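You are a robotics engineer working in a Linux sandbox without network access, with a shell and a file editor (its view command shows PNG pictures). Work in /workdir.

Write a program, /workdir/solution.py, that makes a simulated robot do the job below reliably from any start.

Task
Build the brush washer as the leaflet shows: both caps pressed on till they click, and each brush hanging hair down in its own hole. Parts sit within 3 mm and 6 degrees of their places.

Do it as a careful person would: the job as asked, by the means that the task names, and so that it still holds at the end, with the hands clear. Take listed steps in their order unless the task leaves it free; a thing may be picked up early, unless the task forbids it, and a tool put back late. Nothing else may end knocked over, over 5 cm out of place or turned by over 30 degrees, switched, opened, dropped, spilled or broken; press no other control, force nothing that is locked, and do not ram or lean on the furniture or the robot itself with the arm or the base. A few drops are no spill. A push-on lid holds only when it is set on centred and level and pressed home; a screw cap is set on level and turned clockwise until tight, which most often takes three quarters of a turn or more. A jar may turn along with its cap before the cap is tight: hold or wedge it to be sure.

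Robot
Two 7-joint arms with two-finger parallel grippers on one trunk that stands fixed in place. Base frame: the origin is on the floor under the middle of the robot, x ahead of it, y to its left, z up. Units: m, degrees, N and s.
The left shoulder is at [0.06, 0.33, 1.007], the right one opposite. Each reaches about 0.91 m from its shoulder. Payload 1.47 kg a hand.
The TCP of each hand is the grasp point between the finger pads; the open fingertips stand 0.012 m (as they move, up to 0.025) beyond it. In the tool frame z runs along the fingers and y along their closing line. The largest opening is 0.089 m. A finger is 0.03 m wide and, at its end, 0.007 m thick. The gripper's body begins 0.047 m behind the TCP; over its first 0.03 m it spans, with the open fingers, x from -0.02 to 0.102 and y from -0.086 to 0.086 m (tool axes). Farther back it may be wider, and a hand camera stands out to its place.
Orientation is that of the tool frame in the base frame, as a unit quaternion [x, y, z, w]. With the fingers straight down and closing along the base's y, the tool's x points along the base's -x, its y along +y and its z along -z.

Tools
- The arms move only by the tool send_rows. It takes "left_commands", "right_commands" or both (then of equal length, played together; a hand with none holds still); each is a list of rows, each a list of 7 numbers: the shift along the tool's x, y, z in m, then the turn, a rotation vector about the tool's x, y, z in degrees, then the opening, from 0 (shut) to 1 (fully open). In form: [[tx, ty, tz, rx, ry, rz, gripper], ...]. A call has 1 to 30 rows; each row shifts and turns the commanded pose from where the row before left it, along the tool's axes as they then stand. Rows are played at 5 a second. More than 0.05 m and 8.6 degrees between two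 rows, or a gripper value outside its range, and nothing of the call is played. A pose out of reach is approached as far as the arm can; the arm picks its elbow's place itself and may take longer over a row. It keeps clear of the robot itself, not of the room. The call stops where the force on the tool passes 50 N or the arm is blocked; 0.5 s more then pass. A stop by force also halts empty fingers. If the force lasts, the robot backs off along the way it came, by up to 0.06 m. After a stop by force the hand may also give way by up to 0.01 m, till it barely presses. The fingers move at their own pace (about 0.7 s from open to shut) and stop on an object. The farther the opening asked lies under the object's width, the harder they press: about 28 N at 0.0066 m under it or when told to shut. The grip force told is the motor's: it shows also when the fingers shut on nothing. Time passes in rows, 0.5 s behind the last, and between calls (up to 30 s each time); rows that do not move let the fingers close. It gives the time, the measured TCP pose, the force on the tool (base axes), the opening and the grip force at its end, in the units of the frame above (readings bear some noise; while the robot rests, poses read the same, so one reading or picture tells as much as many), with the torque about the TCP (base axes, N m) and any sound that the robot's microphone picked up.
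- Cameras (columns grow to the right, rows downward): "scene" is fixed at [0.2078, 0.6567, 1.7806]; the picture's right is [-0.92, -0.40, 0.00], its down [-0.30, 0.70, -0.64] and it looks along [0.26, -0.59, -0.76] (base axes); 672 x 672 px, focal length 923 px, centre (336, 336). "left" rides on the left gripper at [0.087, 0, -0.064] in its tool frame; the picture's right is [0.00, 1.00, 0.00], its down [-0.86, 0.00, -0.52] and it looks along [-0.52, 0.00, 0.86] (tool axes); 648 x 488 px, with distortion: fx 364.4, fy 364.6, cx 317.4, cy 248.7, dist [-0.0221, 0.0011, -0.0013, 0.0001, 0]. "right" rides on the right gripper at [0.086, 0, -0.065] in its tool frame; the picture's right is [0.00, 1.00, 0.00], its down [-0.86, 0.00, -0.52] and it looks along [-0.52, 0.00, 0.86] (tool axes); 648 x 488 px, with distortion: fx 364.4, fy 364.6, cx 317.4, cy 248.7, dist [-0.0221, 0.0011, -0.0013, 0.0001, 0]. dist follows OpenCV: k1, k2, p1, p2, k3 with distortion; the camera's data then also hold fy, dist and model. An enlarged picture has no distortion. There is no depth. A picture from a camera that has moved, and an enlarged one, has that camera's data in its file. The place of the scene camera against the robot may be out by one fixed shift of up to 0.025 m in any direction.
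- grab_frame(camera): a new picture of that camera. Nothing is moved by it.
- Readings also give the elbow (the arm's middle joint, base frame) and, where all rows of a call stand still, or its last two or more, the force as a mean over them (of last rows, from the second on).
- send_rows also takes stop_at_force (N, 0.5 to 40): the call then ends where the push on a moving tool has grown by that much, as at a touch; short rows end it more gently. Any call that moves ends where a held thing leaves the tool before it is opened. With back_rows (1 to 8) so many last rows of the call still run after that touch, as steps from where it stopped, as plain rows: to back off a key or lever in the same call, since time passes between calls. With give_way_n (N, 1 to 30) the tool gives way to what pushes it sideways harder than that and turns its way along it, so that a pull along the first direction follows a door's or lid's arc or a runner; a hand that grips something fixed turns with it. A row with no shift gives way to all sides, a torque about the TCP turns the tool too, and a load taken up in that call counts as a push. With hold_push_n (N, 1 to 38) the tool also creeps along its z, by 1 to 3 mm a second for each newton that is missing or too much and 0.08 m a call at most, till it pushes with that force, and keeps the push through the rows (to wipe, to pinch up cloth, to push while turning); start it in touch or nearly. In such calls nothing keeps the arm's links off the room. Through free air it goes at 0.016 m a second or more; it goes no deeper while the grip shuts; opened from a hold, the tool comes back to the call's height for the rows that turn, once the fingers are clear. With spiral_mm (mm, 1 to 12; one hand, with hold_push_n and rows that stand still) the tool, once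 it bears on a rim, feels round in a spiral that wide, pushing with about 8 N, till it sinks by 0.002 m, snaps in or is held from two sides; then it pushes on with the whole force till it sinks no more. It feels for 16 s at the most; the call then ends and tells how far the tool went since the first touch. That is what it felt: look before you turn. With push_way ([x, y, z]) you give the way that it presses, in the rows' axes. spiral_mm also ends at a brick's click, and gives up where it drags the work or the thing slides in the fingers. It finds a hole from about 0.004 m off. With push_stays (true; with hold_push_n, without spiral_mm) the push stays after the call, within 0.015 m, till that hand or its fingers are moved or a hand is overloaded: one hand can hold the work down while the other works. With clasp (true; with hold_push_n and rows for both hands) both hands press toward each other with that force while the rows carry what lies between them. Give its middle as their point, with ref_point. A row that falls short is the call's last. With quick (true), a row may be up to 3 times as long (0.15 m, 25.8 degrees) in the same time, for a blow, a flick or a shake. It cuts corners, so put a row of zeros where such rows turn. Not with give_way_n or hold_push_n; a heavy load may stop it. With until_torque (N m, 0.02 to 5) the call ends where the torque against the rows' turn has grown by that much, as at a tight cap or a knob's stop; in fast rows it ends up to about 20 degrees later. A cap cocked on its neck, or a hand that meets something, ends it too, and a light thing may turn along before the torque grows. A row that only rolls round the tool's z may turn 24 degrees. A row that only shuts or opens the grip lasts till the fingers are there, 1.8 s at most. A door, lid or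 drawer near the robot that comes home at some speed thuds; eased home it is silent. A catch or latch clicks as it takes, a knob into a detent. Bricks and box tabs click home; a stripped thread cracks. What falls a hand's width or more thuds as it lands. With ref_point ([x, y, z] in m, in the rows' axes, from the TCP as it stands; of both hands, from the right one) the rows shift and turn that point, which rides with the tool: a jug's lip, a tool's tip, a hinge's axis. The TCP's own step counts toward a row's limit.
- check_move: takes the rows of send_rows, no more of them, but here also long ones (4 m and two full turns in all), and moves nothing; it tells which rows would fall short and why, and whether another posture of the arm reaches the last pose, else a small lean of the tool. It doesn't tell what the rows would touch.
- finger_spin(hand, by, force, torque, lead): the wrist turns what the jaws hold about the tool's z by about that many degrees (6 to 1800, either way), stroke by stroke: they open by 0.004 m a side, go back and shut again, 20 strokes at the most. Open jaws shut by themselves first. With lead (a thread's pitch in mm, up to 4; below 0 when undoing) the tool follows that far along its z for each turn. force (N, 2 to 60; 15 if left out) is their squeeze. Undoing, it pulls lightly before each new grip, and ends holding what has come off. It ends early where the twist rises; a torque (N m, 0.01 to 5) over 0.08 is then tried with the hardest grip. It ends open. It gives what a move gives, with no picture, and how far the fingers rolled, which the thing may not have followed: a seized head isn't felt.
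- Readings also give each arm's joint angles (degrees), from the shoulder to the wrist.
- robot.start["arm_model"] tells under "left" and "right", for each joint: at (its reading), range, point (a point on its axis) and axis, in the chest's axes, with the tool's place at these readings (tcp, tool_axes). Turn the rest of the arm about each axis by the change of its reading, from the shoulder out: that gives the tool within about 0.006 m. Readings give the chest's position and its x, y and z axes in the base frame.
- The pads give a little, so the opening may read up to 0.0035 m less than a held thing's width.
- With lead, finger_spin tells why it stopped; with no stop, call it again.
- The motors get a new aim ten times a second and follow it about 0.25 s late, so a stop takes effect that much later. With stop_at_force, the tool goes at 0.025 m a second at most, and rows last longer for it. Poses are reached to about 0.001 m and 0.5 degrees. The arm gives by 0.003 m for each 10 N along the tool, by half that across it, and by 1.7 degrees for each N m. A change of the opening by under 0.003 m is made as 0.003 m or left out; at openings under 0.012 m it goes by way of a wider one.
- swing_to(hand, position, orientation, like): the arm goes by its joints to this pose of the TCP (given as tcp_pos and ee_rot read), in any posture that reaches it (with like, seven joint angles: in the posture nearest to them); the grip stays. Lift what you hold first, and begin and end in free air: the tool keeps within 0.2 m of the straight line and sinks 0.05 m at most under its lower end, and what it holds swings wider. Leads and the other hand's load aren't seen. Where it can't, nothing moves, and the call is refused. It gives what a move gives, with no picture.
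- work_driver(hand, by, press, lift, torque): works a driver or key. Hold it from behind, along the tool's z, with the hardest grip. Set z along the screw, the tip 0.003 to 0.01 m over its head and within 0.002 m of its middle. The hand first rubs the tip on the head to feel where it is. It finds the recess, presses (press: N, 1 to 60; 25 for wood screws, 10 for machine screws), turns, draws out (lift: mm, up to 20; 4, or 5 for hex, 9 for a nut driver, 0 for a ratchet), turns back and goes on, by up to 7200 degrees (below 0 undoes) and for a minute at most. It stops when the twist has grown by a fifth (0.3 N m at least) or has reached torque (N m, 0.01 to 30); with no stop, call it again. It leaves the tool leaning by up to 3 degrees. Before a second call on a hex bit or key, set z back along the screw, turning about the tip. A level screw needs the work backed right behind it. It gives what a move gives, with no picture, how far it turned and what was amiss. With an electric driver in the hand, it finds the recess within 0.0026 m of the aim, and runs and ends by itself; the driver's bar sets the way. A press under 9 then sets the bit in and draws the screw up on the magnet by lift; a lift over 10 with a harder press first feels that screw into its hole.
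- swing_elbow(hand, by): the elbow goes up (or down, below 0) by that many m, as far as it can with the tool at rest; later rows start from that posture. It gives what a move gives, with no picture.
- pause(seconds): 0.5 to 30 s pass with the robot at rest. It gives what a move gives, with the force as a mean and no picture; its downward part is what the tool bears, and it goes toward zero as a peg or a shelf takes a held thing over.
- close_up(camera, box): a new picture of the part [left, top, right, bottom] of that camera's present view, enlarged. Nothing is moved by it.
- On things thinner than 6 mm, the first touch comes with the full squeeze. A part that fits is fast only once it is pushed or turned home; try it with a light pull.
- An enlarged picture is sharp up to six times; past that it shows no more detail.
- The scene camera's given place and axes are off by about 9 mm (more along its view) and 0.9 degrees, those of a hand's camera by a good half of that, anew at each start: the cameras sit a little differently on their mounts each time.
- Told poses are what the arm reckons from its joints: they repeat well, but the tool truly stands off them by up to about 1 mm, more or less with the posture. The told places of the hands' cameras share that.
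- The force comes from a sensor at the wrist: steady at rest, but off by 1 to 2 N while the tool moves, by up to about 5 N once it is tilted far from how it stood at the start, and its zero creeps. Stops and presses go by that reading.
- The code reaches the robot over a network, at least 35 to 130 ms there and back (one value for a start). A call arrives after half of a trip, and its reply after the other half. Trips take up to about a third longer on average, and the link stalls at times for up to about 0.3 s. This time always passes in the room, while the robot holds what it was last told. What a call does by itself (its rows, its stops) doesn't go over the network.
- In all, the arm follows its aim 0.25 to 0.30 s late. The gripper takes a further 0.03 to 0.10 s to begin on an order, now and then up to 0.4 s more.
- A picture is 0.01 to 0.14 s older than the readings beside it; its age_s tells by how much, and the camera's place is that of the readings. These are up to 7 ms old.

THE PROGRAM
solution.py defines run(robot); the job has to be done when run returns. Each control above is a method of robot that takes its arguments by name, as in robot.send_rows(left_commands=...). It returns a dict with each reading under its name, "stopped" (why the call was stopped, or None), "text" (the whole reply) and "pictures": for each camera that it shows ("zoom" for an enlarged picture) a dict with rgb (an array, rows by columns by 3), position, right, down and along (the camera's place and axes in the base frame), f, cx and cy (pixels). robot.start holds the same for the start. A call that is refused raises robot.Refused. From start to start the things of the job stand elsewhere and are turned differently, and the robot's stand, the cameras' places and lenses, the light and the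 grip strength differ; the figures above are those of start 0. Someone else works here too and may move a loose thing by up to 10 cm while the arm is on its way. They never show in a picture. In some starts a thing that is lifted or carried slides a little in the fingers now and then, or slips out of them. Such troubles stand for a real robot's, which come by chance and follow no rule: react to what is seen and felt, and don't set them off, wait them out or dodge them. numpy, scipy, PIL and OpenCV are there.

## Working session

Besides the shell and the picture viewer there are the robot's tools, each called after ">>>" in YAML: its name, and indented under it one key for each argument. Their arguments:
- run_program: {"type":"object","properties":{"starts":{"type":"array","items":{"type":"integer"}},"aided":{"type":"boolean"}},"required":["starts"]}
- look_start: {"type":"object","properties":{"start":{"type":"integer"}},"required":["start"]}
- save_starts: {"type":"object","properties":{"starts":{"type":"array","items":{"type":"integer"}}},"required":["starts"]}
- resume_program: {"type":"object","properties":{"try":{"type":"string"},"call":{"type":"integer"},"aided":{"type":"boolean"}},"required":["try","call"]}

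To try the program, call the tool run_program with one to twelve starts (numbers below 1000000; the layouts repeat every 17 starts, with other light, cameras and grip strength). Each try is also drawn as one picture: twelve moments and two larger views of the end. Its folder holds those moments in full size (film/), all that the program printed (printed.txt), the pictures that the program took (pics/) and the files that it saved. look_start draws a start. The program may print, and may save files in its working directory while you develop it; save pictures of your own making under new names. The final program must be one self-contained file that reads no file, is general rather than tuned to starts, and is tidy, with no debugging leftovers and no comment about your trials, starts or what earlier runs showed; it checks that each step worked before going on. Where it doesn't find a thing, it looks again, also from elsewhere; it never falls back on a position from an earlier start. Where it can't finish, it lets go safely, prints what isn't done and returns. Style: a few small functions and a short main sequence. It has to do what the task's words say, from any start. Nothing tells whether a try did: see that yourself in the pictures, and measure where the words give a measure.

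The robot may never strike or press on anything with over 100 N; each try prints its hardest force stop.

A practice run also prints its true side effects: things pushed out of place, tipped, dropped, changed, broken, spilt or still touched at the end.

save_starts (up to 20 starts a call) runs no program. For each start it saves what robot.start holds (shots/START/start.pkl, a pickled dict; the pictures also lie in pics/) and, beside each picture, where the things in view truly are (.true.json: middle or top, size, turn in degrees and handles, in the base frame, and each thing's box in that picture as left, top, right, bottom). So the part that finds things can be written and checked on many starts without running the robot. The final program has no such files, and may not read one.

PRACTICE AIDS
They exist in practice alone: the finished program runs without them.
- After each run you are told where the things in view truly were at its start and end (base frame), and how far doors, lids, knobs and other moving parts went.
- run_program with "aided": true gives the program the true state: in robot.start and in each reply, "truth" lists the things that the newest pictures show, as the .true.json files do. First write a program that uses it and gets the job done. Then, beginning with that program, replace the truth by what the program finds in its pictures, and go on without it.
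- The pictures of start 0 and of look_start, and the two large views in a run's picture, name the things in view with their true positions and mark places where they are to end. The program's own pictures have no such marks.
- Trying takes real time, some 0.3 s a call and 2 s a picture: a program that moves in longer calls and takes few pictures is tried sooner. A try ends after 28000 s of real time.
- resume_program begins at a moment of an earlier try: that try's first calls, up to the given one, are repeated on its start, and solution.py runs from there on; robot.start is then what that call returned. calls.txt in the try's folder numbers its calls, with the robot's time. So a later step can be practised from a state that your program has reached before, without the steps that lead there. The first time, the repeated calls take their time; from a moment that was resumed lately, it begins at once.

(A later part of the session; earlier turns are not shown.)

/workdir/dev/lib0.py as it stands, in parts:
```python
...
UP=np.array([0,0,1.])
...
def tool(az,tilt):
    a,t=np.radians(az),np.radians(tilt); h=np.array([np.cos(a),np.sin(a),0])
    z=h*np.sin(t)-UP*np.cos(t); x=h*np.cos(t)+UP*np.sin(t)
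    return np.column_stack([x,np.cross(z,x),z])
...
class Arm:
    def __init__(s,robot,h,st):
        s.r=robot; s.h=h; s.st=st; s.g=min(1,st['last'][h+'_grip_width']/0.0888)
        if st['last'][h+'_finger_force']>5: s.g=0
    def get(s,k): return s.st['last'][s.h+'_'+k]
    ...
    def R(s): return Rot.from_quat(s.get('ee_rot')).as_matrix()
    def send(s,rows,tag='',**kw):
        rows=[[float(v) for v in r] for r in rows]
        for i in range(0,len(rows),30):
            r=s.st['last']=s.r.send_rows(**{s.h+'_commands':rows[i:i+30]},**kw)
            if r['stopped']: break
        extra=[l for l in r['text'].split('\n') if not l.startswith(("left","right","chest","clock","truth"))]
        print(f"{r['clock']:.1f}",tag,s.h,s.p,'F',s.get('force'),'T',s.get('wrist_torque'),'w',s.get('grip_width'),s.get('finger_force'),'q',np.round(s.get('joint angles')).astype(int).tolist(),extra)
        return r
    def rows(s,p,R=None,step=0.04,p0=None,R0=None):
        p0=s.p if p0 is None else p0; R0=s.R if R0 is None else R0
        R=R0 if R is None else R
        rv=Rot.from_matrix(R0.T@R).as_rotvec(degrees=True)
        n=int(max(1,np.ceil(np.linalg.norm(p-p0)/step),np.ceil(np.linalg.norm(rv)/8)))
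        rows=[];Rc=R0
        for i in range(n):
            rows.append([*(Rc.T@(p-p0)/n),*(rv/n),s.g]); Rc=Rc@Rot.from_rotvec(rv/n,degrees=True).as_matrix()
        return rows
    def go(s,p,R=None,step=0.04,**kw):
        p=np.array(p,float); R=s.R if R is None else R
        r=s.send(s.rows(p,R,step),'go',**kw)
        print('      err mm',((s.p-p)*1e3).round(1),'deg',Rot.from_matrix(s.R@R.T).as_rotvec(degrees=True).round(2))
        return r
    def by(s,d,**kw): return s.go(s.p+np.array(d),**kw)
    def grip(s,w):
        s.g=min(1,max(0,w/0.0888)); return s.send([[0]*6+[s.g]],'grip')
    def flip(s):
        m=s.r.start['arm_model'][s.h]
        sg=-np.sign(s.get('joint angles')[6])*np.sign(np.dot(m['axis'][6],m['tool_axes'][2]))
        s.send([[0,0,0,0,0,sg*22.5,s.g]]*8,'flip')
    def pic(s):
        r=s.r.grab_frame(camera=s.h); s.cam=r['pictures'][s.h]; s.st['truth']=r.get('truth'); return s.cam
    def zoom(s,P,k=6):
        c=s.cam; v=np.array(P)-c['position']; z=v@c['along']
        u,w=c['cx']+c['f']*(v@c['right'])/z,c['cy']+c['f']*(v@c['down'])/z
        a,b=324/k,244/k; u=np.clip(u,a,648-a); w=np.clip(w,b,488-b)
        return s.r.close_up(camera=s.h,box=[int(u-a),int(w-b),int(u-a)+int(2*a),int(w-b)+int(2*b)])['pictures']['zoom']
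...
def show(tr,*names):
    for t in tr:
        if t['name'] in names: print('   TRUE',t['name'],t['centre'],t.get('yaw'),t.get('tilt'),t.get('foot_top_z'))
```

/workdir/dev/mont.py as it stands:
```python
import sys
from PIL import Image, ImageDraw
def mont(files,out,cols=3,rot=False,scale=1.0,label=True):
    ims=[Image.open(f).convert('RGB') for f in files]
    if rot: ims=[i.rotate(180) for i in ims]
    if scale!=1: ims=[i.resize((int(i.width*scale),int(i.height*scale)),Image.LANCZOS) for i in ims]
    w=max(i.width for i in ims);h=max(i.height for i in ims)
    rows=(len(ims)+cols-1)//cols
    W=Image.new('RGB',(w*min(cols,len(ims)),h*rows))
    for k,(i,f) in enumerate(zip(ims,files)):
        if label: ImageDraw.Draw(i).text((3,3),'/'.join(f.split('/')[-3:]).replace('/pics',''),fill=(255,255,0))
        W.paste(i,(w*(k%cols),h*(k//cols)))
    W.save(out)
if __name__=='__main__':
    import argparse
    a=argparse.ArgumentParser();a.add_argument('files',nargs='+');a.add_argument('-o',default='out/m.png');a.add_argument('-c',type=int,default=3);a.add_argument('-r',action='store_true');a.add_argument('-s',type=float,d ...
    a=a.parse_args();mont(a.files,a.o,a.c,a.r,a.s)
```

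>>> resume_program:
  try: "runs/005_start5"
  call: 78
  aided: true

```text
start 5: the program ran to its end; ended at 166 s after 86 calls; force stops 0; side effects: none; picture: runs/006_start5/film.png
truly, at the start (base frame, m): washer base middle [0.64, -0.137, 0.774], turned -83.0 degrees; rinsing pot middle [0.592, 0.205, 0.792], turned -87.0 degrees; pot sieve middle [0.596, 0.115, 0.801], turned -87.0 degrees; washer post middle [0.682, 0.214, 0.845], turned -87.0 degrees; washer post middle [0.685, 0.154, 0.845], turned -87.0 degrees; brush rail middle [0.711, -0.422, 0.769], turned -91.0 degrees; orange brush middle [0.621, -0.423, 0.778], turned -1.0 degrees; teal brush middle [0.665, -0.423, 0.778], turned -1.0 degrees; pink brush middle [0.577, -0.422, 0.778], turned -1.0 degrees; post cap middle [0.688, 0.064, 0.772], turned -87.0 degrees; post cap middle [0.634, 0.062, 0.772], turned -87.0 degrees
truly, at the end (base frame, m): washer base middle [0.64, -0.137, 0.774], turned -83.0 degrees; rinsing pot middle [0.61, -0.14, 0.8], turned -108.0 degrees; pot sieve middle [0.61, -0.139, 0.813], turned -88.0 degrees; washer post middle [0.664, -0.038, 0.853], turned -108.0 degrees; washer post middle [0.689, -0.226, 0.853], turned -118.0 degrees; brush rail middle [0.677, -0.133, 0.918], turned -82.0 degrees; orange brush middle [0.621, -0.423, 0.778], turned -1.0 degrees; teal brush middle [0.665, -0.423, 0.778], turned -1.0 degrees; pink brush middle [0.577, -0.422, 0.778], turned -1.0 degrees; post cap middle [0.688, -0.209, 0.931], turned -97.0 degrees; post cap middle [0.664, -0.04, 0.933], turned -95.0 degrees; washer leaflet middle [0.865, -0.105, 0.893], turned -90.0 degrees; hanging part tray middle [0.646, -0.421, 0.768], turned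 -91.0 degrees; washer part tray middle [0.63, 0.141, 0.77], turned -87.0 degrees; brush drawer middle [0.696, -0.06, 0.648], slid to 0.0 (shut 0.0, open 0.3); blank sheet middle [0.63, -0.66, 0.76], its own corners [[0.549, -0.583, 0.761], [0.561, -0.748, 0.761], [0.71, -0.737, 0.761], [0.699, -0.573, 0.761]], 100% lying open
truly, parts that move: brush drawer slides from 0 (shut) to 300 (open) mm: 0 at the start, 0 to 0 on the way, 0 at the end
6, 0.853] -118.0 1 [0.774, 0.933]
   TRUE post cap [0.688, -0.21, 0.931] -96.0 1 [0.923, 0.939]
   TRUE post cap [0.663, -0.039, 0.941] -98.0 0 [0.933, 0.949]
157.5 go left [ 0.6609 -0.0373  0.9635] F [0.0, -0.9, 4.1] T [0.12, 0.0, 0.06] w 0.0199 27.2 q [22, 27, 11, 95, -5, 27, -2] []
      err mm [-0.3  0.1  2.9] deg [-0.11 -0.34 -0.01]
cap z [ 0.664  -0.0385  0.9407]
158.5 go left [ 0.6615 -0.0376  0.9635] F [-0.1, -0.6, 6.8] T [0.1, -0.03, 0.06] w 0.0199 27.9 q [22, 27, 11, 95, -5, 27, -2] []
      err mm [ 0.6 -0.3  3. ] deg [-0.11 -0.23  0.09]
cap z [ 0.6647 -0.0389  0.9407]
159.6 go left [ 0.6621 -0.0376  0.9632] F [-0.3, -0.4, 9.6] T [0.11, -0.02, 0.06] w 0.0199 27.6 q [22, 27, 10, 95, -5, 26, -2] []
      err mm [0.6 0.  2.7] deg [-0.04 -0.22 -0.09]
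cap z [ 0.6654 -0.0389  0.9405]
160.6 go left [ 0.6623 -0.0374  0.9631] F [-0.2, -0.5, 12.1] T [0.09, -0.05, 0.06] w 0.0199 27.7 q [22, 27, 10, 95, -5, 26, -2] []
      err mm [0.2 0.2 2.9] deg [-0.21 -0.2   0.06]
cap z [ 0.6656 -0.0388  0.9404]
161.6 go left [ 0.6633 -0.038   0.9634] F [-0.4, -0.3, 14.7] T [0.1, -0.05, 0.06] w 0.0199 28.2 q [22, 27, 10, 95, -5, 26, -2] []
      err mm [ 1.  -0.6  3.3] deg [-0.11 -0.35 -0.  ]
cap z [ 0.6668 -0.0394  0.9407]
   TRUE washer base [0.64, -0.137, 0.774] -83.0 0 [0.76, 0.788]
   TRUE washer post [0.665, -0.039, 0.853] -108.0 2 [0.774, 0.933]
   TRUE washer post [0.69, -0.227, 0.853] -118.0 1 [0.774, 0.933]
   TRUE brush rail [0.679, -0.134, 0.918] -83.0 1 [0.913, 0.923]
   TRUE post cap [0.689, -0.211, 0.931] -97.0 1 [0.923, 0.939]
   TRUE post cap [0.666, -0.04, 0.941] -98.0 2 [0.932, 0.949]
162.7 go left [ 0.6627 -0.0378  0.9633] F [0.0, -0.2, 12.8] T [0.09, -0.07, 0.06] w 0.0199 28.1 q [22, 27, 10, 95, -5, 26, -2] []
      err mm [-0.6  0.2 -2.1] deg [0.08 0.24 0.01]
164.7 grip left [ 0.6626 -0.0379  0.9632] F [0.0, -0.8, 0.6] T [0.13, 0.03, 0.06] w 0.0344 0.1 q [22, 27, 10, 95, -5, 26, -2] []
165.9 go left [ 0.6622 -0.0372  1.0103] F [-0.2, -0.5, 0.8] T [0.09, 0.01, 0.04] w 0.0344 0.0 q [22, 25, 11, 90, -4, 35, -2] []
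      err mm [ -0.4   0.7 -12.9] deg [ 0.46  1.46 -0.02]
   TRUE washer base [0.64, -0.137, 0.774] -83.0 0 [0.76, 0.788]
   TRUE washer post [0.664, -0.038, 0.853] -108.0 1 [0.774, 0.933]
   TRUE washer post [0.689, -0.226, 0.853] -118.0 1 [0.774, 0.933]
   TRUE brush rail [0.677, -0.133, 0.918] -82.0 1 [0.913, 0.923]
   TRUE post cap [0.688, -0.209, 0.931] -97.0 1 [0.923, 0.939]
   TRUE post cap [0.664, -0.04, 0.933] -95.0 1 [0.924, 0.941]
```

```bash
cd /workdir; grep -v "err mm" runs/006_start5/printed.txt | sed 's/T \[[^]]*\] //; s/q \[[^]]*\]//; s/(left hand).*//; s/(right hand).*//' | grep -v "TRUE washer base" | cut -c1-130 | sed -n 6,72p; P=runs/006_start5/pics; python3 dev/mont.py $(ls $P/*zoom.png) -c 4 -s 0.75 -o out/a.png
```

```text
94.7 grip right [ 0.7103 -0.4294  0.8931] F [-0.6, -0.4, 0.6] w 0.0355 0.1  []
96.0 go right [ 0.7111 -0.4302  0.8132] F [-0.6, -0.3, 0.3] w 0.0355 0.0  []
97.4 go right [ 0.7109 -0.4304  0.7935] F [-0.6, -0.2, 0.6] w 0.0355 0.1  []
98.4 grip right [ 0.7109 -0.4304  0.7936] F [-0.7, -0.2, 0.4] w 0.03 28.3  []
99.4 go right [ 0.7112 -0.4301  0.8246] F [-0.6, -0.2, 0.1] w 0.03 28.0  []
101.2 go right [ 0.6912 -0.4307  0.9991] F [-0.3, -0.2, -0.4] w 0.03 28.0  []
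tips [array([ 0.6638, -0.0397,  0.    ]), array([ 0.6907, -0.2251,  0.    ])] 0.18734946865160174
103.5 go right [ 0.6787 -0.1406  0.9783] F [-1.1, 0.0, -0.3] w 0.03 28.2  []
104.3 go right [ 0.6787 -0.1408  0.9671] F [-0.3, -0.4, 0.4] w 0.03 27.9  []
107.2 go right [ 0.6791 -0.1409  0.9425] F [-0.6, -0.2, 0.7] w 0.03 27.9  ["stopped in row 8 
   TRUE washer post [0.664, -0.039, 0.853] -108.0 1 [0.774, 0.933]
   TRUE washer post [0.689, -0.226, 0.853] -118.0 1 [0.774, 0.933]
   TRUE brush rail [0.678, -0.133, 0.918] -82.0 0 [0.913, 0.923]
108.4 go right [ 0.6766 -0.1406  0.9427] F [-0.5, -0.2, 0.9] w 0.03 27.3  []
   TRUE washer post [0.664, -0.038, 0.853] -108.0 1 [0.774, 0.933]
   TRUE washer post [0.688, -0.226, 0.854] -118.0 0 [0.774, 0.933]
   TRUE brush rail [0.676, -0.133, 0.918] -83.0 0 [0.913, 0.923]
109.6 grip right [ 0.6768 -0.1405  0.9427] F [-0.5, -0.2, 0.4] w 0.0452 0.1  []
110.6 go right [ 0.6767 -0.1402  1.0029] F [-0.2, 0.0, 0.6] w 0.0452 0.1  []
   TRUE washer post [0.664, -0.038, 0.853] -108.0 1 [0.774, 0.933]
   TRUE washer post [0.689, -0.226, 0.853] -118.0 1 [0.774, 0.933]
   TRUE brush rail [0.677, -0.133, 0.918] -82.0 1 [0.913, 0.923]
114.0 go right [ 0.5795 -0.3795  1.0499] F [-0.8, -0.9, 1.0] w 0.0452 0.0  []
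116.5 go left [0.6869 0.0654 1.0299] F [-0.2, -0.7, 0.7] w 0.0348 0.1  []
117.3 grip left [0.687  0.0655 1.0301] F [-0.4, -0.6, 0.4] w 0.0348 0.0  []
119.3 go left [0.6859 0.0646 0.8152] F [-0.4, -0.6, 0.6] w 0.0348 0.1  []
120.7 go left [0.6875 0.0656 0.7949] F [-0.4, -0.6, 0.6] w 0.0348 0.0  []
122.0 grip left [0.6874 0.0658 0.7949] F [-0.4, -0.5, 0.7] w 0.0196 28.2  []
123.0 go left [0.6874 0.0656 0.8247] F [-0.3, -0.8, 0.4] w 0.0196 28.0  []
125.0 go left [0.6868 0.065  1.0014] F [-0.6, -0.5, 0.5] w 0.0196 28.6  []
   TRUE washer post [0.664, -0.038, 0.853] -108.0 1 [0.774, 0.933]
   TRUE washer post [0.689, -0.226, 0.853] -118.0 1 [0.774, 0.933]
127.6 go left [ 0.6877 -0.1969  0.9908] F [-0.6, -0.8, 0.5] w 0.0196 27.6  []
128.4 go left [ 0.6878 -0.1994  0.9874] F [-0.3, -0.8, 0.1] w 0.0196 27.7  []
130.9 go left [ 0.6858 -0.2089  0.97  ] F [-0.3, -0.7, 0.4] w 0.0196 27.8  []
cap z [ 0.687  -0.2109  0.9471]
   TRUE washer post [0.664, -0.038, 0.853] -108.0 1 [0.774, 0.933]
   TRUE washer post [0.689, -0.226, 0.853] -118.0 1 [0.774, 0.933]
   TRUE post cap [0.688, -0.21, 0.947] -97.0 0 [0.939, 0.955]
   TRUE post cap [0.634, 0.061, 0.772] -87.0 0 [0.764, 0.78]
132.2 go left [ 0.6862 -0.2085  0.9662] F [-0.4, -0.7, 0.5] w 0.0196 28.0  []
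cap z [ 0.6874 -0.2105  0.9433]
133.2 go left [ 0.686  -0.2084  0.9642] F [-0.3, -0.6, 0.4] w 0.0196 27.4  []
cap z [ 0.6872 -0.2104  0.9413]
134.2 go left [ 0.6861 -0.2085  0.961 ] F [-0.4, -0.8, 0.4] w 0.0196 28.0  []
cap z [ 0.6873 -0.2105  0.9381]
135.3 go left [ 0.6857 -0.2086  0.957 ] F [-0.3, -0.9, 0.8] w 0.0196 27.2  []
cap z [ 0.6869 -0.2106  0.9341]
136.3 go left [ 0.6858 -0.2088  0.9557] F [-0.5, -1.0, 1.0] w 0.0196 27.8  []
cap z [ 0.6871 -0.2109  0.9328]
   TRUE washer post [0.664, -0.038, 0.853] -108.0 1 [0.774, 0.933]
   TRUE washer post [0.689, -0.226, 0.853] -118.0 1 [0.774, 0.933]
   TRUE brush rail [0.677, -0.133, 0.918] -82.0 1 [0.913, 0.923]
   TRUE post cap [0.688, -0.21, 0.933] -97.0 0 [0.925, 0.941]
   TRUE post cap [0.634, 0.061, 0.772] -87.0 0 [0.764, 0.78]
137.6 go left [ 0.6857 -0.2085  0.9568] F [-0.4, -0.8, 0.5] w 0.0196 28.3  []
138.6 grip left [ 0.6858 -0.2083  0.9568] F [-0.5, -0.8, 0.5] w 0.0344 0.1  []
140.2 go left [ 0.6853 -0.2073  0.9752] F [-0.2, -0.7, 0.4] w 0.0344 0.1  []
   TRUE washer post [0.664, -0.038, 0.853] -108.0 1 [0.774, 0.933]
   TRUE washer post [0.689, -0.226, 0.853] -118.0 1 [0.774, 0.933]
   TRUE brush rail [0.677, -0.133, 0.918] -82.0 1 [0.913, 0.923]
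   TRUE post cap [0.688, -0.209, 0.931] -96.0 1 [0.923, 0.939]
   TRUE post cap [0.634, 0.061, 0.772] -87.0 0 [0.764, 0.78]
143.3 go left [0.6321 0.0608 1.0309] F [-0.3, -0.6, 0.5] w 0.0344 0.2  []
144.9 grip left [0.632  0.0619 1.0309] F [-0.4, -0.8, 0.5] w 0.0344 0.0  []
146.7 go left [0.6319 0.0623 0.8156] F [-0.2, -0.8, 0.4] w 0.0344 0.1  []
148.2 go left [0.631  0.0615 0.7946] F [-0.2, -0.7, 0.6] w 0.0344 0.1  []
```

View /workdir/out/a.png

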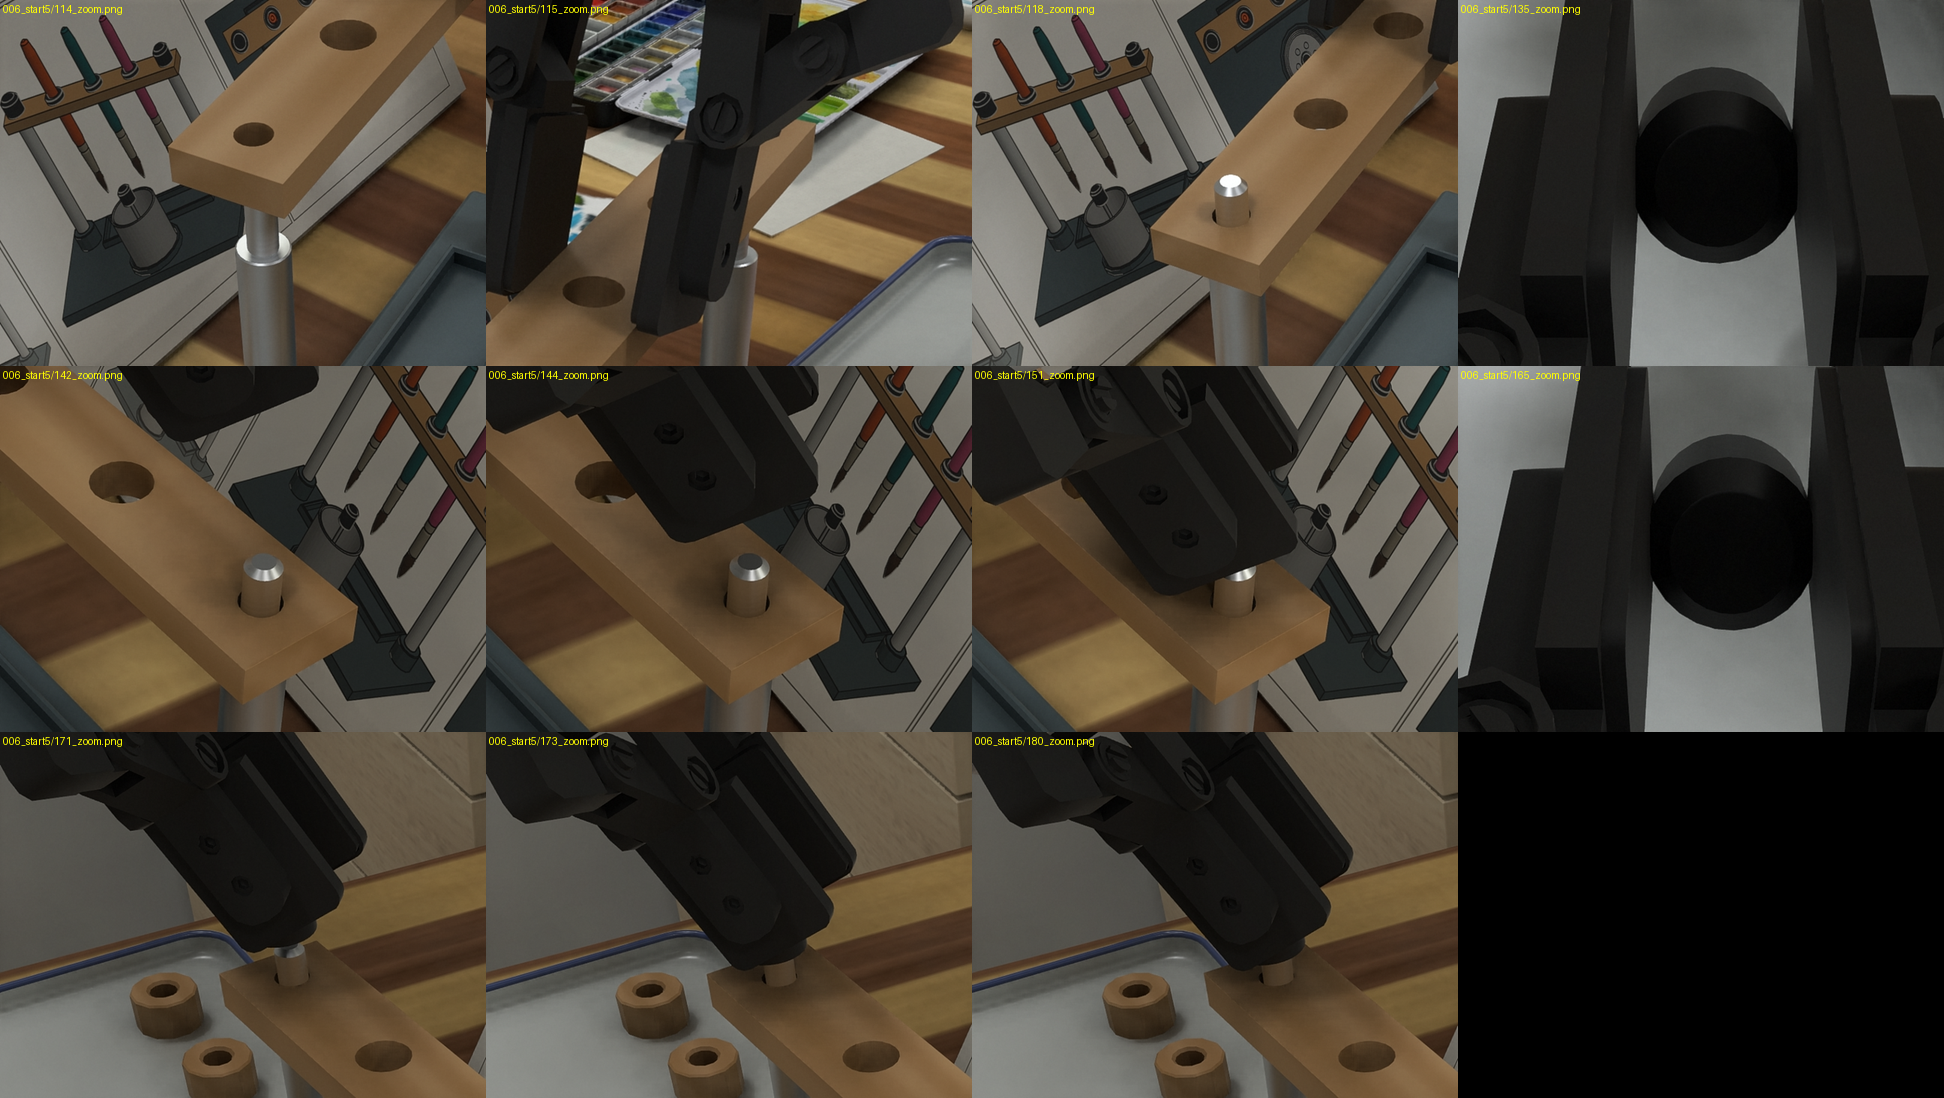

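```bash
cd /workdir; tail -4 runs/006_start5/calls.txt; head -2 runs/006_start5/calls.txt; head -1 runs/006_start5/printed.txt; python3 - <<'EOF'
import re
s=open('dev/lib0.py').read()
s=s.replace('''if not l.startswith(("left","right","chest","clock","truth"))''','''if not l.startswith(("left_","right_","chest","clock","truth")) and 'joints allow' not in l''')
s=s.replace("s.r=robot; s.h=h; s.st=st;","s.r=robot; s.h=h; s.st=st; s.cp=s.p; s.cR=s.R;")
s=s.replace("p0=s.p if p0 is None else p0; R0=s.R if R0 is None else R0","p0=s.cp; R0=s.cR")
s=s.replace("R=s.R if R is None else R\n        r=s.send(s.rows(p,R,step),'go',**kw)","""R=s.cR if R is None else R
        r=s.send(s.rows(p,R,step),'go',**kw)
        if r['stopped']:
            d=(p-s.cp)/np.linalg.norm(p-s.cp); s.cp=s.cp+d*(d@(s.p-s.cp))
        else: s.cp=p; s.cR=R""")
s=s.replace("s.go(s.p+np.array(d),**kw)","s.go(s.cp+np.array(d),**kw)")
s=s.replace("*8,'flip')","*8,'flip'); s.cR=s.cR@np.diag([-1.,-1,1])")
s=s.replace("print('      err mm',","print('   err',")
s=s.replace(""",np.round(s.get('joint angles')).astype(int).tolist(),extra)""",""",np.round(s.get('joint angles')).astype(int).tolist() if VERB else '',extra,end='' if tag=='go' else '\\n')""").replace("LOG=[]","VERB=False")
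open('dev/lib0.py','w').write(s)
EOF
cat > dev/e4.py <<'EOF'
def run(robot):
    st={'last':robot.start}; L=Arm(robot,'left',st); R=Arm(robot,'right',st)
    def tell(*n):
        r=robot.grab_frame(camera='scene'); show(r['truth'],*n); return r['truth']
    T=tool(-35,31); tip=np.array([.664,-.039,0]); corner=T@np.array([-.014,0,.0235])
    L.grip(0); R.pic()
    L.go(tip+[0,0,.96]-corner,T)
    L.go(tip+[0,0,.93]-corner,T,step=.003,stop_at_force=3); R.zoom(tip+[0,0,.935],6)
    for k in range(10):
        r=L.by([0,0,-.002])
        if 'click' in r['text']: break
    R.zoom(tip+[0,0,.935],6);tell('post cap','washer post','brush rail','washer base')
    r=robot.pause(seconds=1); print(r['left_tcp_pos'],r['left_force'])
    L.grip(0.004)
    L.by([0,0,.005]); L.by([0,0,.03]); tell('post cap','washer post','brush rail','washer base'); R.zoom(tip+[0,0,.935],6)
    r=L.send([[0]*6+[0]]*10,hold_push_n=30,push_way=[float(v) for v in L.cR.T@-UP]); tell('post cap','washer post','brush rail','washer base')
    r=L.send([[0]*6+[0]]*10)
    print(L.cp,L.p); L.by([0,0,.03])
EOF
cat dev/lib0.py dev/e4.py > solution.py
```

```text
161 162.7 s send_rows
162 164.7 s send_rows
163 165.9 s send_rows
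164 166.0 s grab_frame
1 2.2 s send_rows
2 4.4 s send_rows
dict_keys(['stopped', 'text', 'clock', 'left_tcp_pos', 'left_ee_rot', 'left_force', 'left_wrist_torque', 'left_grip_width', 'left_finger_force', 'left_joint angles', 'left_elbow', 'right_tcp_pos', 'right_ee_rot', 'right_force', 'right_wrist_torque', 'right_grip_width', 'right_finger_force', 'right_joint angles', 'right_elbow', "left joints allow a turn about the tool's z of", 'chest position', 'chest axes', 'truth', 'pictures', 'arm_model'])
```

>>> resume_program:
  try: "runs/006_start5"
  call: 163
  aided: true

```text
start 5: the program ran to its end; ended at 192 s after 27 calls; force stops 0; side effects: bw post0 is still touched; picture: runs/007_start5/film.png
truly, at the start (base frame, m): washer base middle [0.64, -0.137, 0.774], turned -83.0 degrees; rinsing pot middle [0.592, 0.205, 0.792], turned -87.0 degrees; pot sieve middle [0.596, 0.115, 0.801], turned -87.0 degrees; washer post middle [0.682, 0.214, 0.845], turned -87.0 degrees; washer post middle [0.685, 0.154, 0.845], turned -87.0 degrees; brush rail middle [0.711, -0.422, 0.769], turned -91.0 degrees; orange brush middle [0.621, -0.423, 0.778], turned -1.0 degrees; teal brush middle [0.665, -0.423, 0.778], turned -1.0 degrees; pink brush middle [0.577, -0.422, 0.778], turned -1.0 degrees; post cap middle [0.688, 0.064, 0.772], turned -87.0 degrees; post cap middle [0.634, 0.062, 0.772], turned -87.0 degrees
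truly, at the end (base frame, m): washer base middle [0.64, -0.137, 0.774], turned -83.0 degrees; rinsing pot middle [0.61, -0.14, 0.8], turned -108.0 degrees; pot sieve middle [0.61, -0.139, 0.813], turned -88.0 degrees; washer post middle [0.66, -0.037, 0.854], turned -110.0 degrees; washer post middle [0.689, -0.226, 0.853], turned -118.0 degrees; brush rail middle [0.673, -0.131, 0.918], turned -80.0 degrees; orange brush middle [0.621, -0.423, 0.778], turned -1.0 degrees; teal brush middle [0.665, -0.423, 0.778], turned -1.0 degrees; pink brush middle [0.577, -0.422, 0.778], turned -1.0 degrees; post cap middle [0.686, -0.209, 0.931], turned -94.0 degrees; post cap middle [0.556, -0.006, 0.77], turned 73.0 degrees; washer leaflet middle [0.865, -0.105, 0.893], turned -90.0 degrees; washer part tray middle [0.63, 0.141, 0.77], turned -87.0 degrees; hanging part tray middle [0.646, -0.421, 0.768], turned -91.0 degrees; brush drawer middle [0.696, -0.06, 0.648], slid to 0.0 (shut 0.0, open 0.3); blank sheet middle [0.63, -0.66, 0.76], its own corners [[0.549, -0.583, 0.761], [0.561, -0.748, 0.761], [0.71, -0.737, 0.761], [0.699, -0.573, 0.761]], 100% lying open
truly, parts that move: brush drawer slides from 0 (shut) to 300 (open) mm: 0 at the start, 0 to 0 on the way, 0 at the end
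1, 0.03] w 0.0 22.2 q  []   err [ 2.  -1.2 13.7] deg [-0.22 -0.97 -0.14]
177.8 go left [ 0.6663 -0.0402  0.9615] F [-1.5, 0.2, 15.5] T [0.17, 0.01, 0.01] w 0.0 22.6 q  []   err [ 2.4 -1.3 15.6] deg [-0.36 -1.04 -0.16]
178.6 go left [ 0.666  -0.0403  0.9615] F [-1.5, 0.1, 17.2] T [0.16, 0.02, -0.02] w 0.0 22.3 q  []   err [ 2.1 -1.4 17.6] deg [-0.29 -1.18 -0.13]
179.4 go left [ 0.6663 -0.0402  0.9614] F [-1.8, 0.7, 18.9] T [0.26, -0.02, 0.14] w 0.0 22.2 q  []   err [ 2.4 -1.3 19.5] deg [-0.44 -1.28 -0.18]
   TRUE washer base [0.64, -0.137, 0.774] -83.0 0 [0.76, 0.788]
   TRUE washer post [0.666, -0.038, 0.853] -108.0 2 [0.774, 0.933]
   TRUE washer post [0.69, -0.227, 0.853] -118.0 1 [0.774, 0.933]
   TRUE brush rail [0.68, -0.134, 0.918] -83.0 1 [0.912, 0.923]
   TRUE post cap [0.688, -0.213, 0.931] -98.0 1 [0.923, 0.939]
   TRUE post cap [0.556, -0.006, 0.77] 73.0 88 [0.756, 0.783]
[0.6662, -0.0404, 0.9614] [-1.6, 0.4, 19.0]
183.6 grip left [ 0.6656 -0.0401  0.9617] F [-0.1, -0.8, 0.6] T [0.13, 0.02, 0.06] w 0.004 0.1 q  []
184.5 go left [ 0.6661 -0.0405  0.9608] F [0.0, -0.3, 12.1] T [0.18, -0.04, 0.05] w 0.0036 0.1 q  []   err [ 2.2 -1.6 13.9] deg [-0.42 -1.14 -0.05]
185.3 go left [ 0.6636 -0.0397  0.9763] F [0.2, -0.3, -0.8] T [0.02, -0.02, 0.01] w 0.004 0.1 q  []   err [-0.3 -0.8 -0.6] deg [-0.07  0.   -0.04]
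   TRUE washer base [0.64, -0.137, 0.774] -83.0 0 [0.76, 0.788]
   TRUE washer post [0.662, -0.038, 0.853] -109.0 2 [0.774, 0.933]
   TRUE washer post [0.689, -0.226, 0.853] -118.0 1 [0.774, 0.933]
   TRUE brush rail [0.675, -0.132, 0.918] -81.0 0 [0.913, 0.923]
   TRUE post cap [0.686, -0.211, 0.931] -96.0 0 [0.923, 0.939]
   TRUE post cap [0.556, -0.006, 0.77] 73.0 88 [0.756, 0.783]
188.2  left [ 0.6686 -0.0407  0.9516] F [-0.8, 0.3, 26.6] T [0.14, 0.14, 0.02] w 0.0 21.6 q  []
   TRUE washer base [0.64, -0.137, 0.774] -83.0 0 [0.76, 0.788]
   TRUE washer post [0.662, -0.038, 0.853] -110.0 1 [0.774, 0.933]
   TRUE washer post [0.69, -0.226, 0.854] -117.0 2 [0.774, 0.933]
   TRUE brush rail [0.677, -0.131, 0.918] -80.0 3 [0.912, 0.924]
   TRUE post cap [0.69, -0.21, 0.931] -95.0 3 [0.922, 0.94]
   TRUE post cap [0.556, -0.006, 0.77] 73.0 88 [0.756, 0.783]
190.9  left [ 0.6689 -0.0406  0.9516] F [-0.2, 0.3, 26.4] T [0.12, 0.14, 0.03] w 0.0 21.8 q  []
[ 0.6639 -0.0389  0.9769] [ 0.6689 -0.0406  0.9516]
192.3 go left [ 0.6637 -0.0395  0.9536] F [0.0, -0.7, 0.3] T [0.11, 0.01, 0.03] w 0.004 0.0 q  []   err [ -0.2  -0.6 -53.3] deg [ 0.01 -0.13 -0.  ]
```

```bash
cd /workdir; cut -c1-200 runs/007_start5/printed.txt | head -14; P=runs/007_start5/pics; python3 dev/mont.py $(ls $P/*zoom.png) -c 3 -s 0.75 -o out/a.png
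```

```text
167.0 grip left [ 0.6622 -0.0397  1.0137] F [-0.2, -0.7, 0.4] T [0.11, -0.01, 0.06] w 0.0 22.8 q  []
168.2 go left [ 0.663  -0.0389  0.9867] F [0.0, -0.7, 0.2] T [0.12, 0.01, 0.04] w 0.0 22.8 q  []   err [-0.9  0.  -0.7] deg [ 0.17 -0.07 -0.09]
171.0 go left [ 0.6643 -0.0392  0.9619] F [-0.2, -0.7, 1.2] T [0.13, 0.0, 0.05] w 0.0 22.5 q  ["stopped in row 10 (left hand): the force on the tool changed by as much as was asked; the commanded pose
171.9 go left [ 0.6642 -0.0396  0.9619] F [0.0, -0.6, 3.1] T [0.11, 0.03, 0.03] w 0.0 23.0 q  []   err [ 0.3 -0.7  2. ] deg [ 0.19 -0.11 -0.23]
172.8 go left [ 0.6642 -0.0396  0.9619] F [0.1, -0.9, 4.9] T [0.13, 0.02, 0.05] w 0.0 22.2 q  []   err [ 0.3 -0.7  4. ] deg [ 0.13 -0.21 -0.11]
173.6 go left [ 0.6643 -0.0397  0.9618] F [0.1, -0.8, 6.8] T [0.12, 0.03, 0.04] w 0.0 22.5 q  []   err [ 0.4 -0.8  5.9] deg [ 0.07 -0.42 -0.1 ]
174.4 go left [ 0.6647 -0.04    0.9618] F [-0.1, -0.9, 8.4] T [0.12, -0.01, 0.05] w 0.0 22.5 q  []   err [ 0.8 -1.1  7.9] deg [-0.08 -0.52 -0.15]
175.3 go left [ 0.6652 -0.0405  0.9618] F [-0.5, -0.6, 10.2] T [0.15, 0.01, 0.06] w 0.0 23.0 q  []   err [ 1.3 -1.6  9.9] deg [-0.12 -0.62 -0.14]
176.1 go left [ 0.6654 -0.0401  0.9616] F [-0.4, -0.5, 12.0] T [0.16, 0.02, 0.05] w 0.0 22.9 q  []   err [ 1.5 -1.2 11.7] deg [-0.18 -0.83 -0.12]
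177.0 go left [ 0.6659 -0.0401  0.9616] F [-0.9, -0.2, 13.7] T [0.18, 0.01, 0.03] w 0.0 22.2 q  []   err [ 2.  -1.2 13.7] deg [-0.22 -0.97 -0.14]
177.8 go left [ 0.6663 -0.0402  0.9615] F [-1.5, 0.2, 15.5] T [0.17, 0.01, 0.01] w 0.0 22.6 q  []   err [ 2.4 -1.3 15.6] deg [-0.36 -1.04 -0.16]
178.6 go left [ 0.666  -0.0403  0.9615] F [-1.5, 0.1, 17.2] T [0.16, 0.02, -0.02] w 0.0 22.3 q  []   err [ 2.1 -1.4 17.6] deg [-0.29 -1.18 -0.13]
179.4 go left [ 0.6663 -0.0402  0.9614] F [-1.8, 0.7, 18.9] T [0.26, -0.02, 0.14] w 0.0 22.2 q  []   err [ 2.4 -1.3 19.5] deg [-0.44 -1.28 -0.18]
   TRUE washer base [0.64, -0.137, 0.774] -83.0 0 [0.76, 0.788]
```

View /workdir/out/a.png

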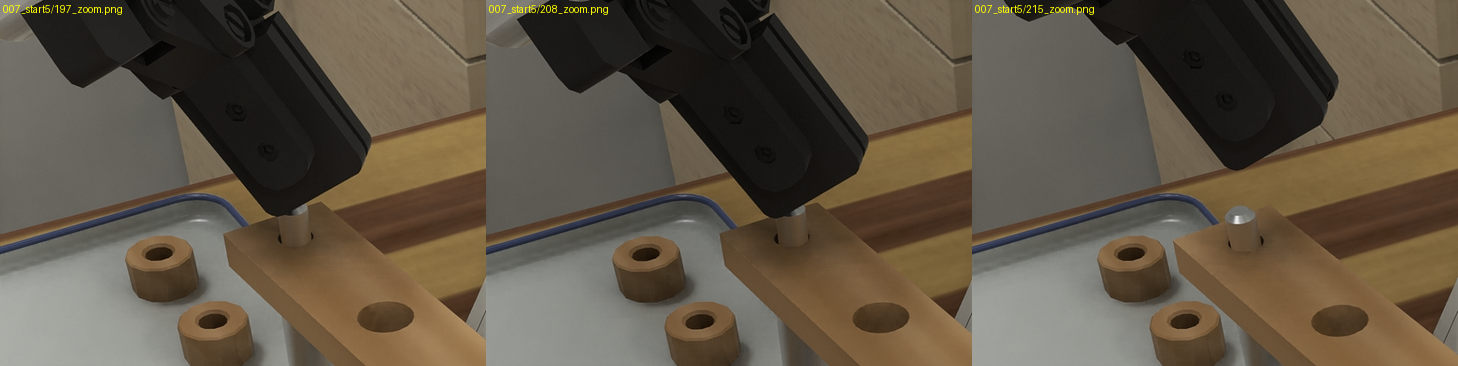

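```bash
cd /workdir; ls runs/007_start5/film runs/007_start5/pics/*.png runs/006_start5/film| tr '\n' ' '; python3 - <<'EOF'
from PIL import Image
import glob
fs=sorted(glob.glob('runs/006_start5/film/*.png'))[-2:]+sorted(glob.glob('runs/007_start5/film/*.png'))[:6]
print(Image.open(fs[0]).size)
import sys; sys.path.insert(0,'dev')
from mont import mont
mont(fs,'out/a.png',4,scale=0.7)
EOF
```

```text
runs/007_start5/pics/193_right.png runs/007_start5/pics/197_zoom.png runs/007_start5/pics/208_zoom.png runs/007_start5/pics/209_scene.png runs/007_start5/pics/214_scene.png runs/007_start5/pics/215_zoom.png runs/007_start5/pics/217_scene.png  runs/006_start5/film: 00_0s.png 01_18s.png 02_36s.png 03_53s.png 04_70s.png 05_85s.png 06_104s.png 07_111s.png 08_125s.png 09_140s.png 10_156s.png 11_166s.png  runs/007_start5/film: 00_84s.png 01_90s.png 02_101s.png 03_107s.png 04_121s.png 05_128s.png 06_144s.png 07_153s.png 08_171s.png 09_180s.png 10_188s.png 11_192s.png (640, 400)
```

View /workdir/out/a.png

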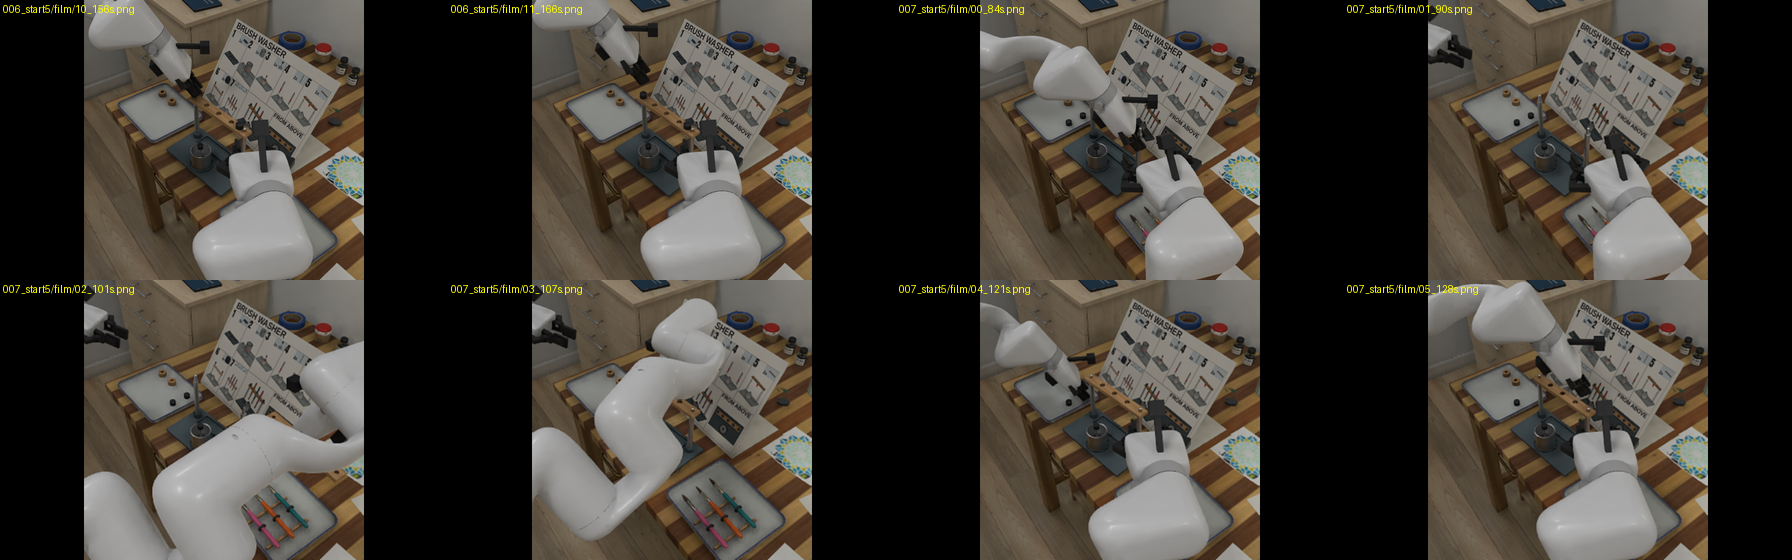

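```bash
cd /workdir; cat > dev/e4.py <<'EOF'
def run(robot):
    st={'last':robot.start}; L=Arm(robot,'left',st); R=Arm(robot,'right',st)
    def tell(*n):
        r=robot.grab_frame(camera='scene'); show(r['truth'],*n); return r['truth']
    tell('post cap'); R.pic(); R.zoom([.664,-.039,.935],6); L.pic();L.zoom([.664,-.039,.935],4)
    robot.pause(seconds=1); tell('post cap')
    L.grip(0); tell('post cap')
EOF
cat dev/lib0.py dev/e4.py > solution.py
```

```text
(no output)
```

>>> resume_program:
  try: "runs/006_start5"
  call: 163
  aided: true

```text
start 5: the program ran to its end; ended at 169 s after 9 calls; force stops 0; side effects: none; picture: runs/008_start5/film.png
truly, at the start (base frame, m): washer base middle [0.64, -0.137, 0.774], turned -83.0 degrees; rinsing pot middle [0.592, 0.205, 0.792], turned -87.0 degrees; pot sieve middle [0.596, 0.115, 0.801], turned -87.0 degrees; washer post middle [0.682, 0.214, 0.845], turned -87.0 degrees; washer post middle [0.685, 0.154, 0.845], turned -87.0 degrees; brush rail middle [0.711, -0.422, 0.769], turned -91.0 degrees; orange brush middle [0.621, -0.423, 0.778], turned -1.0 degrees; teal brush middle [0.665, -0.423, 0.778], turned -1.0 degrees; pink brush middle [0.577, -0.422, 0.778], turned -1.0 degrees; post cap middle [0.688, 0.064, 0.772], turned -87.0 degrees; post cap middle [0.634, 0.062, 0.772], turned -87.0 degrees
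truly, at the end (base frame, m): washer base middle [0.64, -0.137, 0.774], turned -83.0 degrees; rinsing pot middle [0.61, -0.14, 0.8], turned -108.0 degrees; pot sieve middle [0.61, -0.139, 0.813], turned -88.0 degrees; washer post middle [0.665, -0.038, 0.854], turned -108.0 degrees; washer post middle [0.689, -0.226, 0.853], turned -117.0 degrees; brush rail middle [0.678, -0.133, 0.918], turned -83.0 degrees; orange brush middle [0.621, -0.423, 0.778], turned -1.0 degrees; teal brush middle [0.665, -0.423, 0.778], turned -1.0 degrees; pink brush middle [0.577, -0.422, 0.778], turned -1.0 degrees; post cap middle [0.687, -0.212, 0.931], turned -98.0 degrees; post cap middle [0.556, -0.006, 0.77], turned 73.0 degrees; washer leaflet middle [0.865, -0.105, 0.893], turned -90.0 degrees; hanging part tray middle [0.646, -0.421, 0.768], turned -91.0 degrees; washer part tray middle [0.63, 0.141, 0.77], turned -87.0 degrees; brush drawer middle [0.696, -0.06, 0.648], slid to 0.0 (shut 0.0, open 0.3); blank sheet middle [0.63, -0.66, 0.76], its own corners [[0.549, -0.583, 0.761], [0.561, -0.748, 0.761], [0.71, -0.737, 0.761], [0.699, -0.573, 0.761]], 100% lying open
truly, parts that move: brush drawer slides from 0 (shut) to 300 (open) mm: 0 at the start, 0 to 0 on the way, 0 at the end
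   TRUE post cap [0.687, -0.212, 0.931] -98.0 1 [0.923, 0.939]
   TRUE post cap [0.556, -0.006, 0.77] 73.0 88 [0.756, 0.783]
   TRUE post cap [0.687, -0.212, 0.931] -98.0 1 [0.923, 0.939]
   TRUE post cap [0.556, -0.006, 0.77] 73.0 88 [0.756, 0.783]
169.2 grip left [ 0.6622 -0.0398  1.0133] F [-0.2, -0.7, 0.5] T [0.13, 0.01, 0.06] w 0.0 22.5 q  []
   TRUE post cap [0.687, -0.212, 0.931] -98.0 1 [0.923, 0.939]
   TRUE post cap [0.556, -0.006, 0.77] 73.0 88 [0.756, 0.783]
```

```bash
cd /workdir; cat > dev/e4.py <<'EOF'
def run(robot):
    st={'last':robot.start}; L=Arm(robot,'left',st); R=Arm(robot,'right',st)
    P=np.array([0.556,-0.006,0.77])
    L.go([0.55,0.14,1.0],tool(-60,60)); L.go([0.53,0.08,0.85],tool(-75,75)); L.pic(); L.zoom(P,6)
    L.go([0.46,0.03,0.85],tool(-15,75)); L.pic(); L.zoom(P,6)
    L.go([0.50,0.12,0.95],tool(0,45)); 
    R.go([0.50,-0.2,1.0],tool(80,85)); R.pic(); R.zoom([0.44,0.12,1.03],1.7)
    R.go([0.50,-0.1,0.88],tool(60,70)); R.pic(); R.zoom(P,6)
    R.go([0.5,-0.3,1.0],tool(0,70));  R.go([0.53,-0.45,0.83],tool(0,80)); R.pic(); R.zoom([0.6,-0.48,0.778],4)
EOF
cat dev/lib0.py dev/e4.py > solution.py
```

```text
(no output)
```

>>> resume_program:
  try: "runs/006_start5"
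  call: 163
  aided: true

```text
start 5: the program ran to its end; ended at 186 s after 18 calls; force stops 0; side effects: none; picture: runs/009_start5/film.png
truly, at the start (base frame, m): washer base middle [0.64, -0.137, 0.774], turned -83.0 degrees; rinsing pot middle [0.592, 0.205, 0.792], turned -87.0 degrees; pot sieve middle [0.596, 0.115, 0.801], turned -87.0 degrees; washer post middle [0.682, 0.214, 0.845], turned -87.0 degrees; washer post middle [0.685, 0.154, 0.845], turned -87.0 degrees; brush rail middle [0.711, -0.422, 0.769], turned -91.0 degrees; orange brush middle [0.621, -0.423, 0.778], turned -1.0 degrees; teal brush middle [0.665, -0.423, 0.778], turned -1.0 degrees; pink brush middle [0.577, -0.422, 0.778], turned -1.0 degrees; post cap middle [0.688, 0.064, 0.772], turned -87.0 degrees; post cap middle [0.634, 0.062, 0.772], turned -87.0 degrees
truly, at the end (base frame, m): washer base middle [0.64, -0.137, 0.774], turned -83.0 degrees; rinsing pot middle [0.61, -0.14, 0.8], turned -108.0 degrees; pot sieve middle [0.61, -0.139, 0.813], turned -88.0 degrees; washer post middle [0.665, -0.038, 0.854], turned -108.0 degrees; washer post middle [0.689, -0.226, 0.853], turned -117.0 degrees; brush rail middle [0.678, -0.133, 0.918], turned -83.0 degrees; orange brush middle [0.621, -0.423, 0.778], turned -1.0 degrees; teal brush middle [0.665, -0.423, 0.778], turned -1.0 degrees; pink brush middle [0.577, -0.422, 0.778], turned -1.0 degrees; post cap middle [0.687, -0.212, 0.931], turned -98.0 degrees; post cap middle [0.556, -0.006, 0.77], turned 73.0 degrees; hanging part tray middle [0.646, -0.421, 0.768], turned -91.0 degrees; washer part tray middle [0.63, 0.141, 0.77], turned -87.0 degrees; blank sheet middle [0.63, -0.66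, 0.76], its own corners [[0.549, -0.583, 0.761], [0.561, -0.748, 0.761], [0.71, -0.737, 0.761], [0.699, -0.573, 0.761]], 100% lying open; brush drawer middle [0.696, -0.06, 0.648], slid to 0.0 (shut 0.0, open 0.3); paper towel middle [0.87, -0.595, 0.76], its own corners [[0.817, -0.514, 0.761], [0.79, -0.651, 0.76], [0.923, -0.677, 0.76], [0.949, -0.539, 0.761]], 100% lying open
truly, parts that move: brush drawer slides from 0 (shut) to 300 (open) mm: 0 at the start, 0 to 0 on the way, 0 at the end
168.4 go left [0.5506 0.1395 0.9999] F [-0.2, -0.8, 0.8] T [0.16, 0.03, 0.08] w 0.0344 0.1 q  []   err [ 0.6 -0.5 -0.1] deg [ 0.29 -0.23 -0.21]
170.8 go left [0.5298 0.0808 0.8501] F [-0.1, -0.9, 0.7] T [0.15, 0.01, 0.05] w 0.0344 0.1 q  []   err [-0.2  0.8  0.1] deg [ 0.3  -0.04 -0.29]
175.2 go left [0.472  0.039  0.8499] F [-0.1, -1.0, 1.1] T [0.11, 0.15, 0.13] w 0.0344 0.1 q  ['left hand out of reach, approached as far as the arm can: row 7 (row 7: joint 2, 6 at its end (1 is at the shoulder); short by 0.004 m and 2.0 degrees)']   err [12.   9.  -0.1] deg [ 0.02 -0.19 -9.71]
176.2 go left [0.475  0.0423 0.8522] F [-0.2, -1.1, 0.8] T [0.1, 0.09, 0.16] w 0.0344 0.0 q  ['left hand out of reach, approached as far as the arm can: row 1 (row 1: joint 2, 6 at its end (1 is at the shoulder); short by 0.023 m and 6.0 degrees)']   err [-25.  -77.7 -97.8] deg [ -6.32 -28.57 -24.1 ]
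178.8 go right [ 0.4995 -0.2014  0.9997] F [-0.8, -1.5, 2.1] T [-0.31, 0.13, -0.02] w 0.0452 0.1 q  []   err [-0.5 -1.4 -0.3] deg [-0.06  0.02 -0.22]
180.7 go right [ 0.499  -0.1015  0.8803] F [-0.2, -1.1, 1.1] T [-0.11, 0.1, 0.08] w 0.0452 0.0 q  []   err [-1.  -1.5  0.3] deg [ 0.18  0.12 -0.1 ]
183.2 go right [ 0.4993 -0.3015  0.9999] F [0.5, -0.7, -1.0] T [-0.05, -0.05, 0.16] w 0.0452 0.0 q  []   err [-0.7 -1.5 -0.1] deg [0.09 0.2  0.07]
185.8 go right [ 0.5291 -0.4509  0.8311] F [1.0, -0.6, -0.2] T [-0.08, 0.06, 0.13] w 0.0452 0.0 q  []   err [-0.9 -0.9  1.1] deg [0.18 0.14 0.15]
```

```bash
cd /workdir; P=$(ls -d runs/009*)/pics; python3 dev/mont.py $(ls $P/*zoom.png) $(ls $P/*right.png | head -1) -c 3 -o out/a.png
```

```text
(no output)
```

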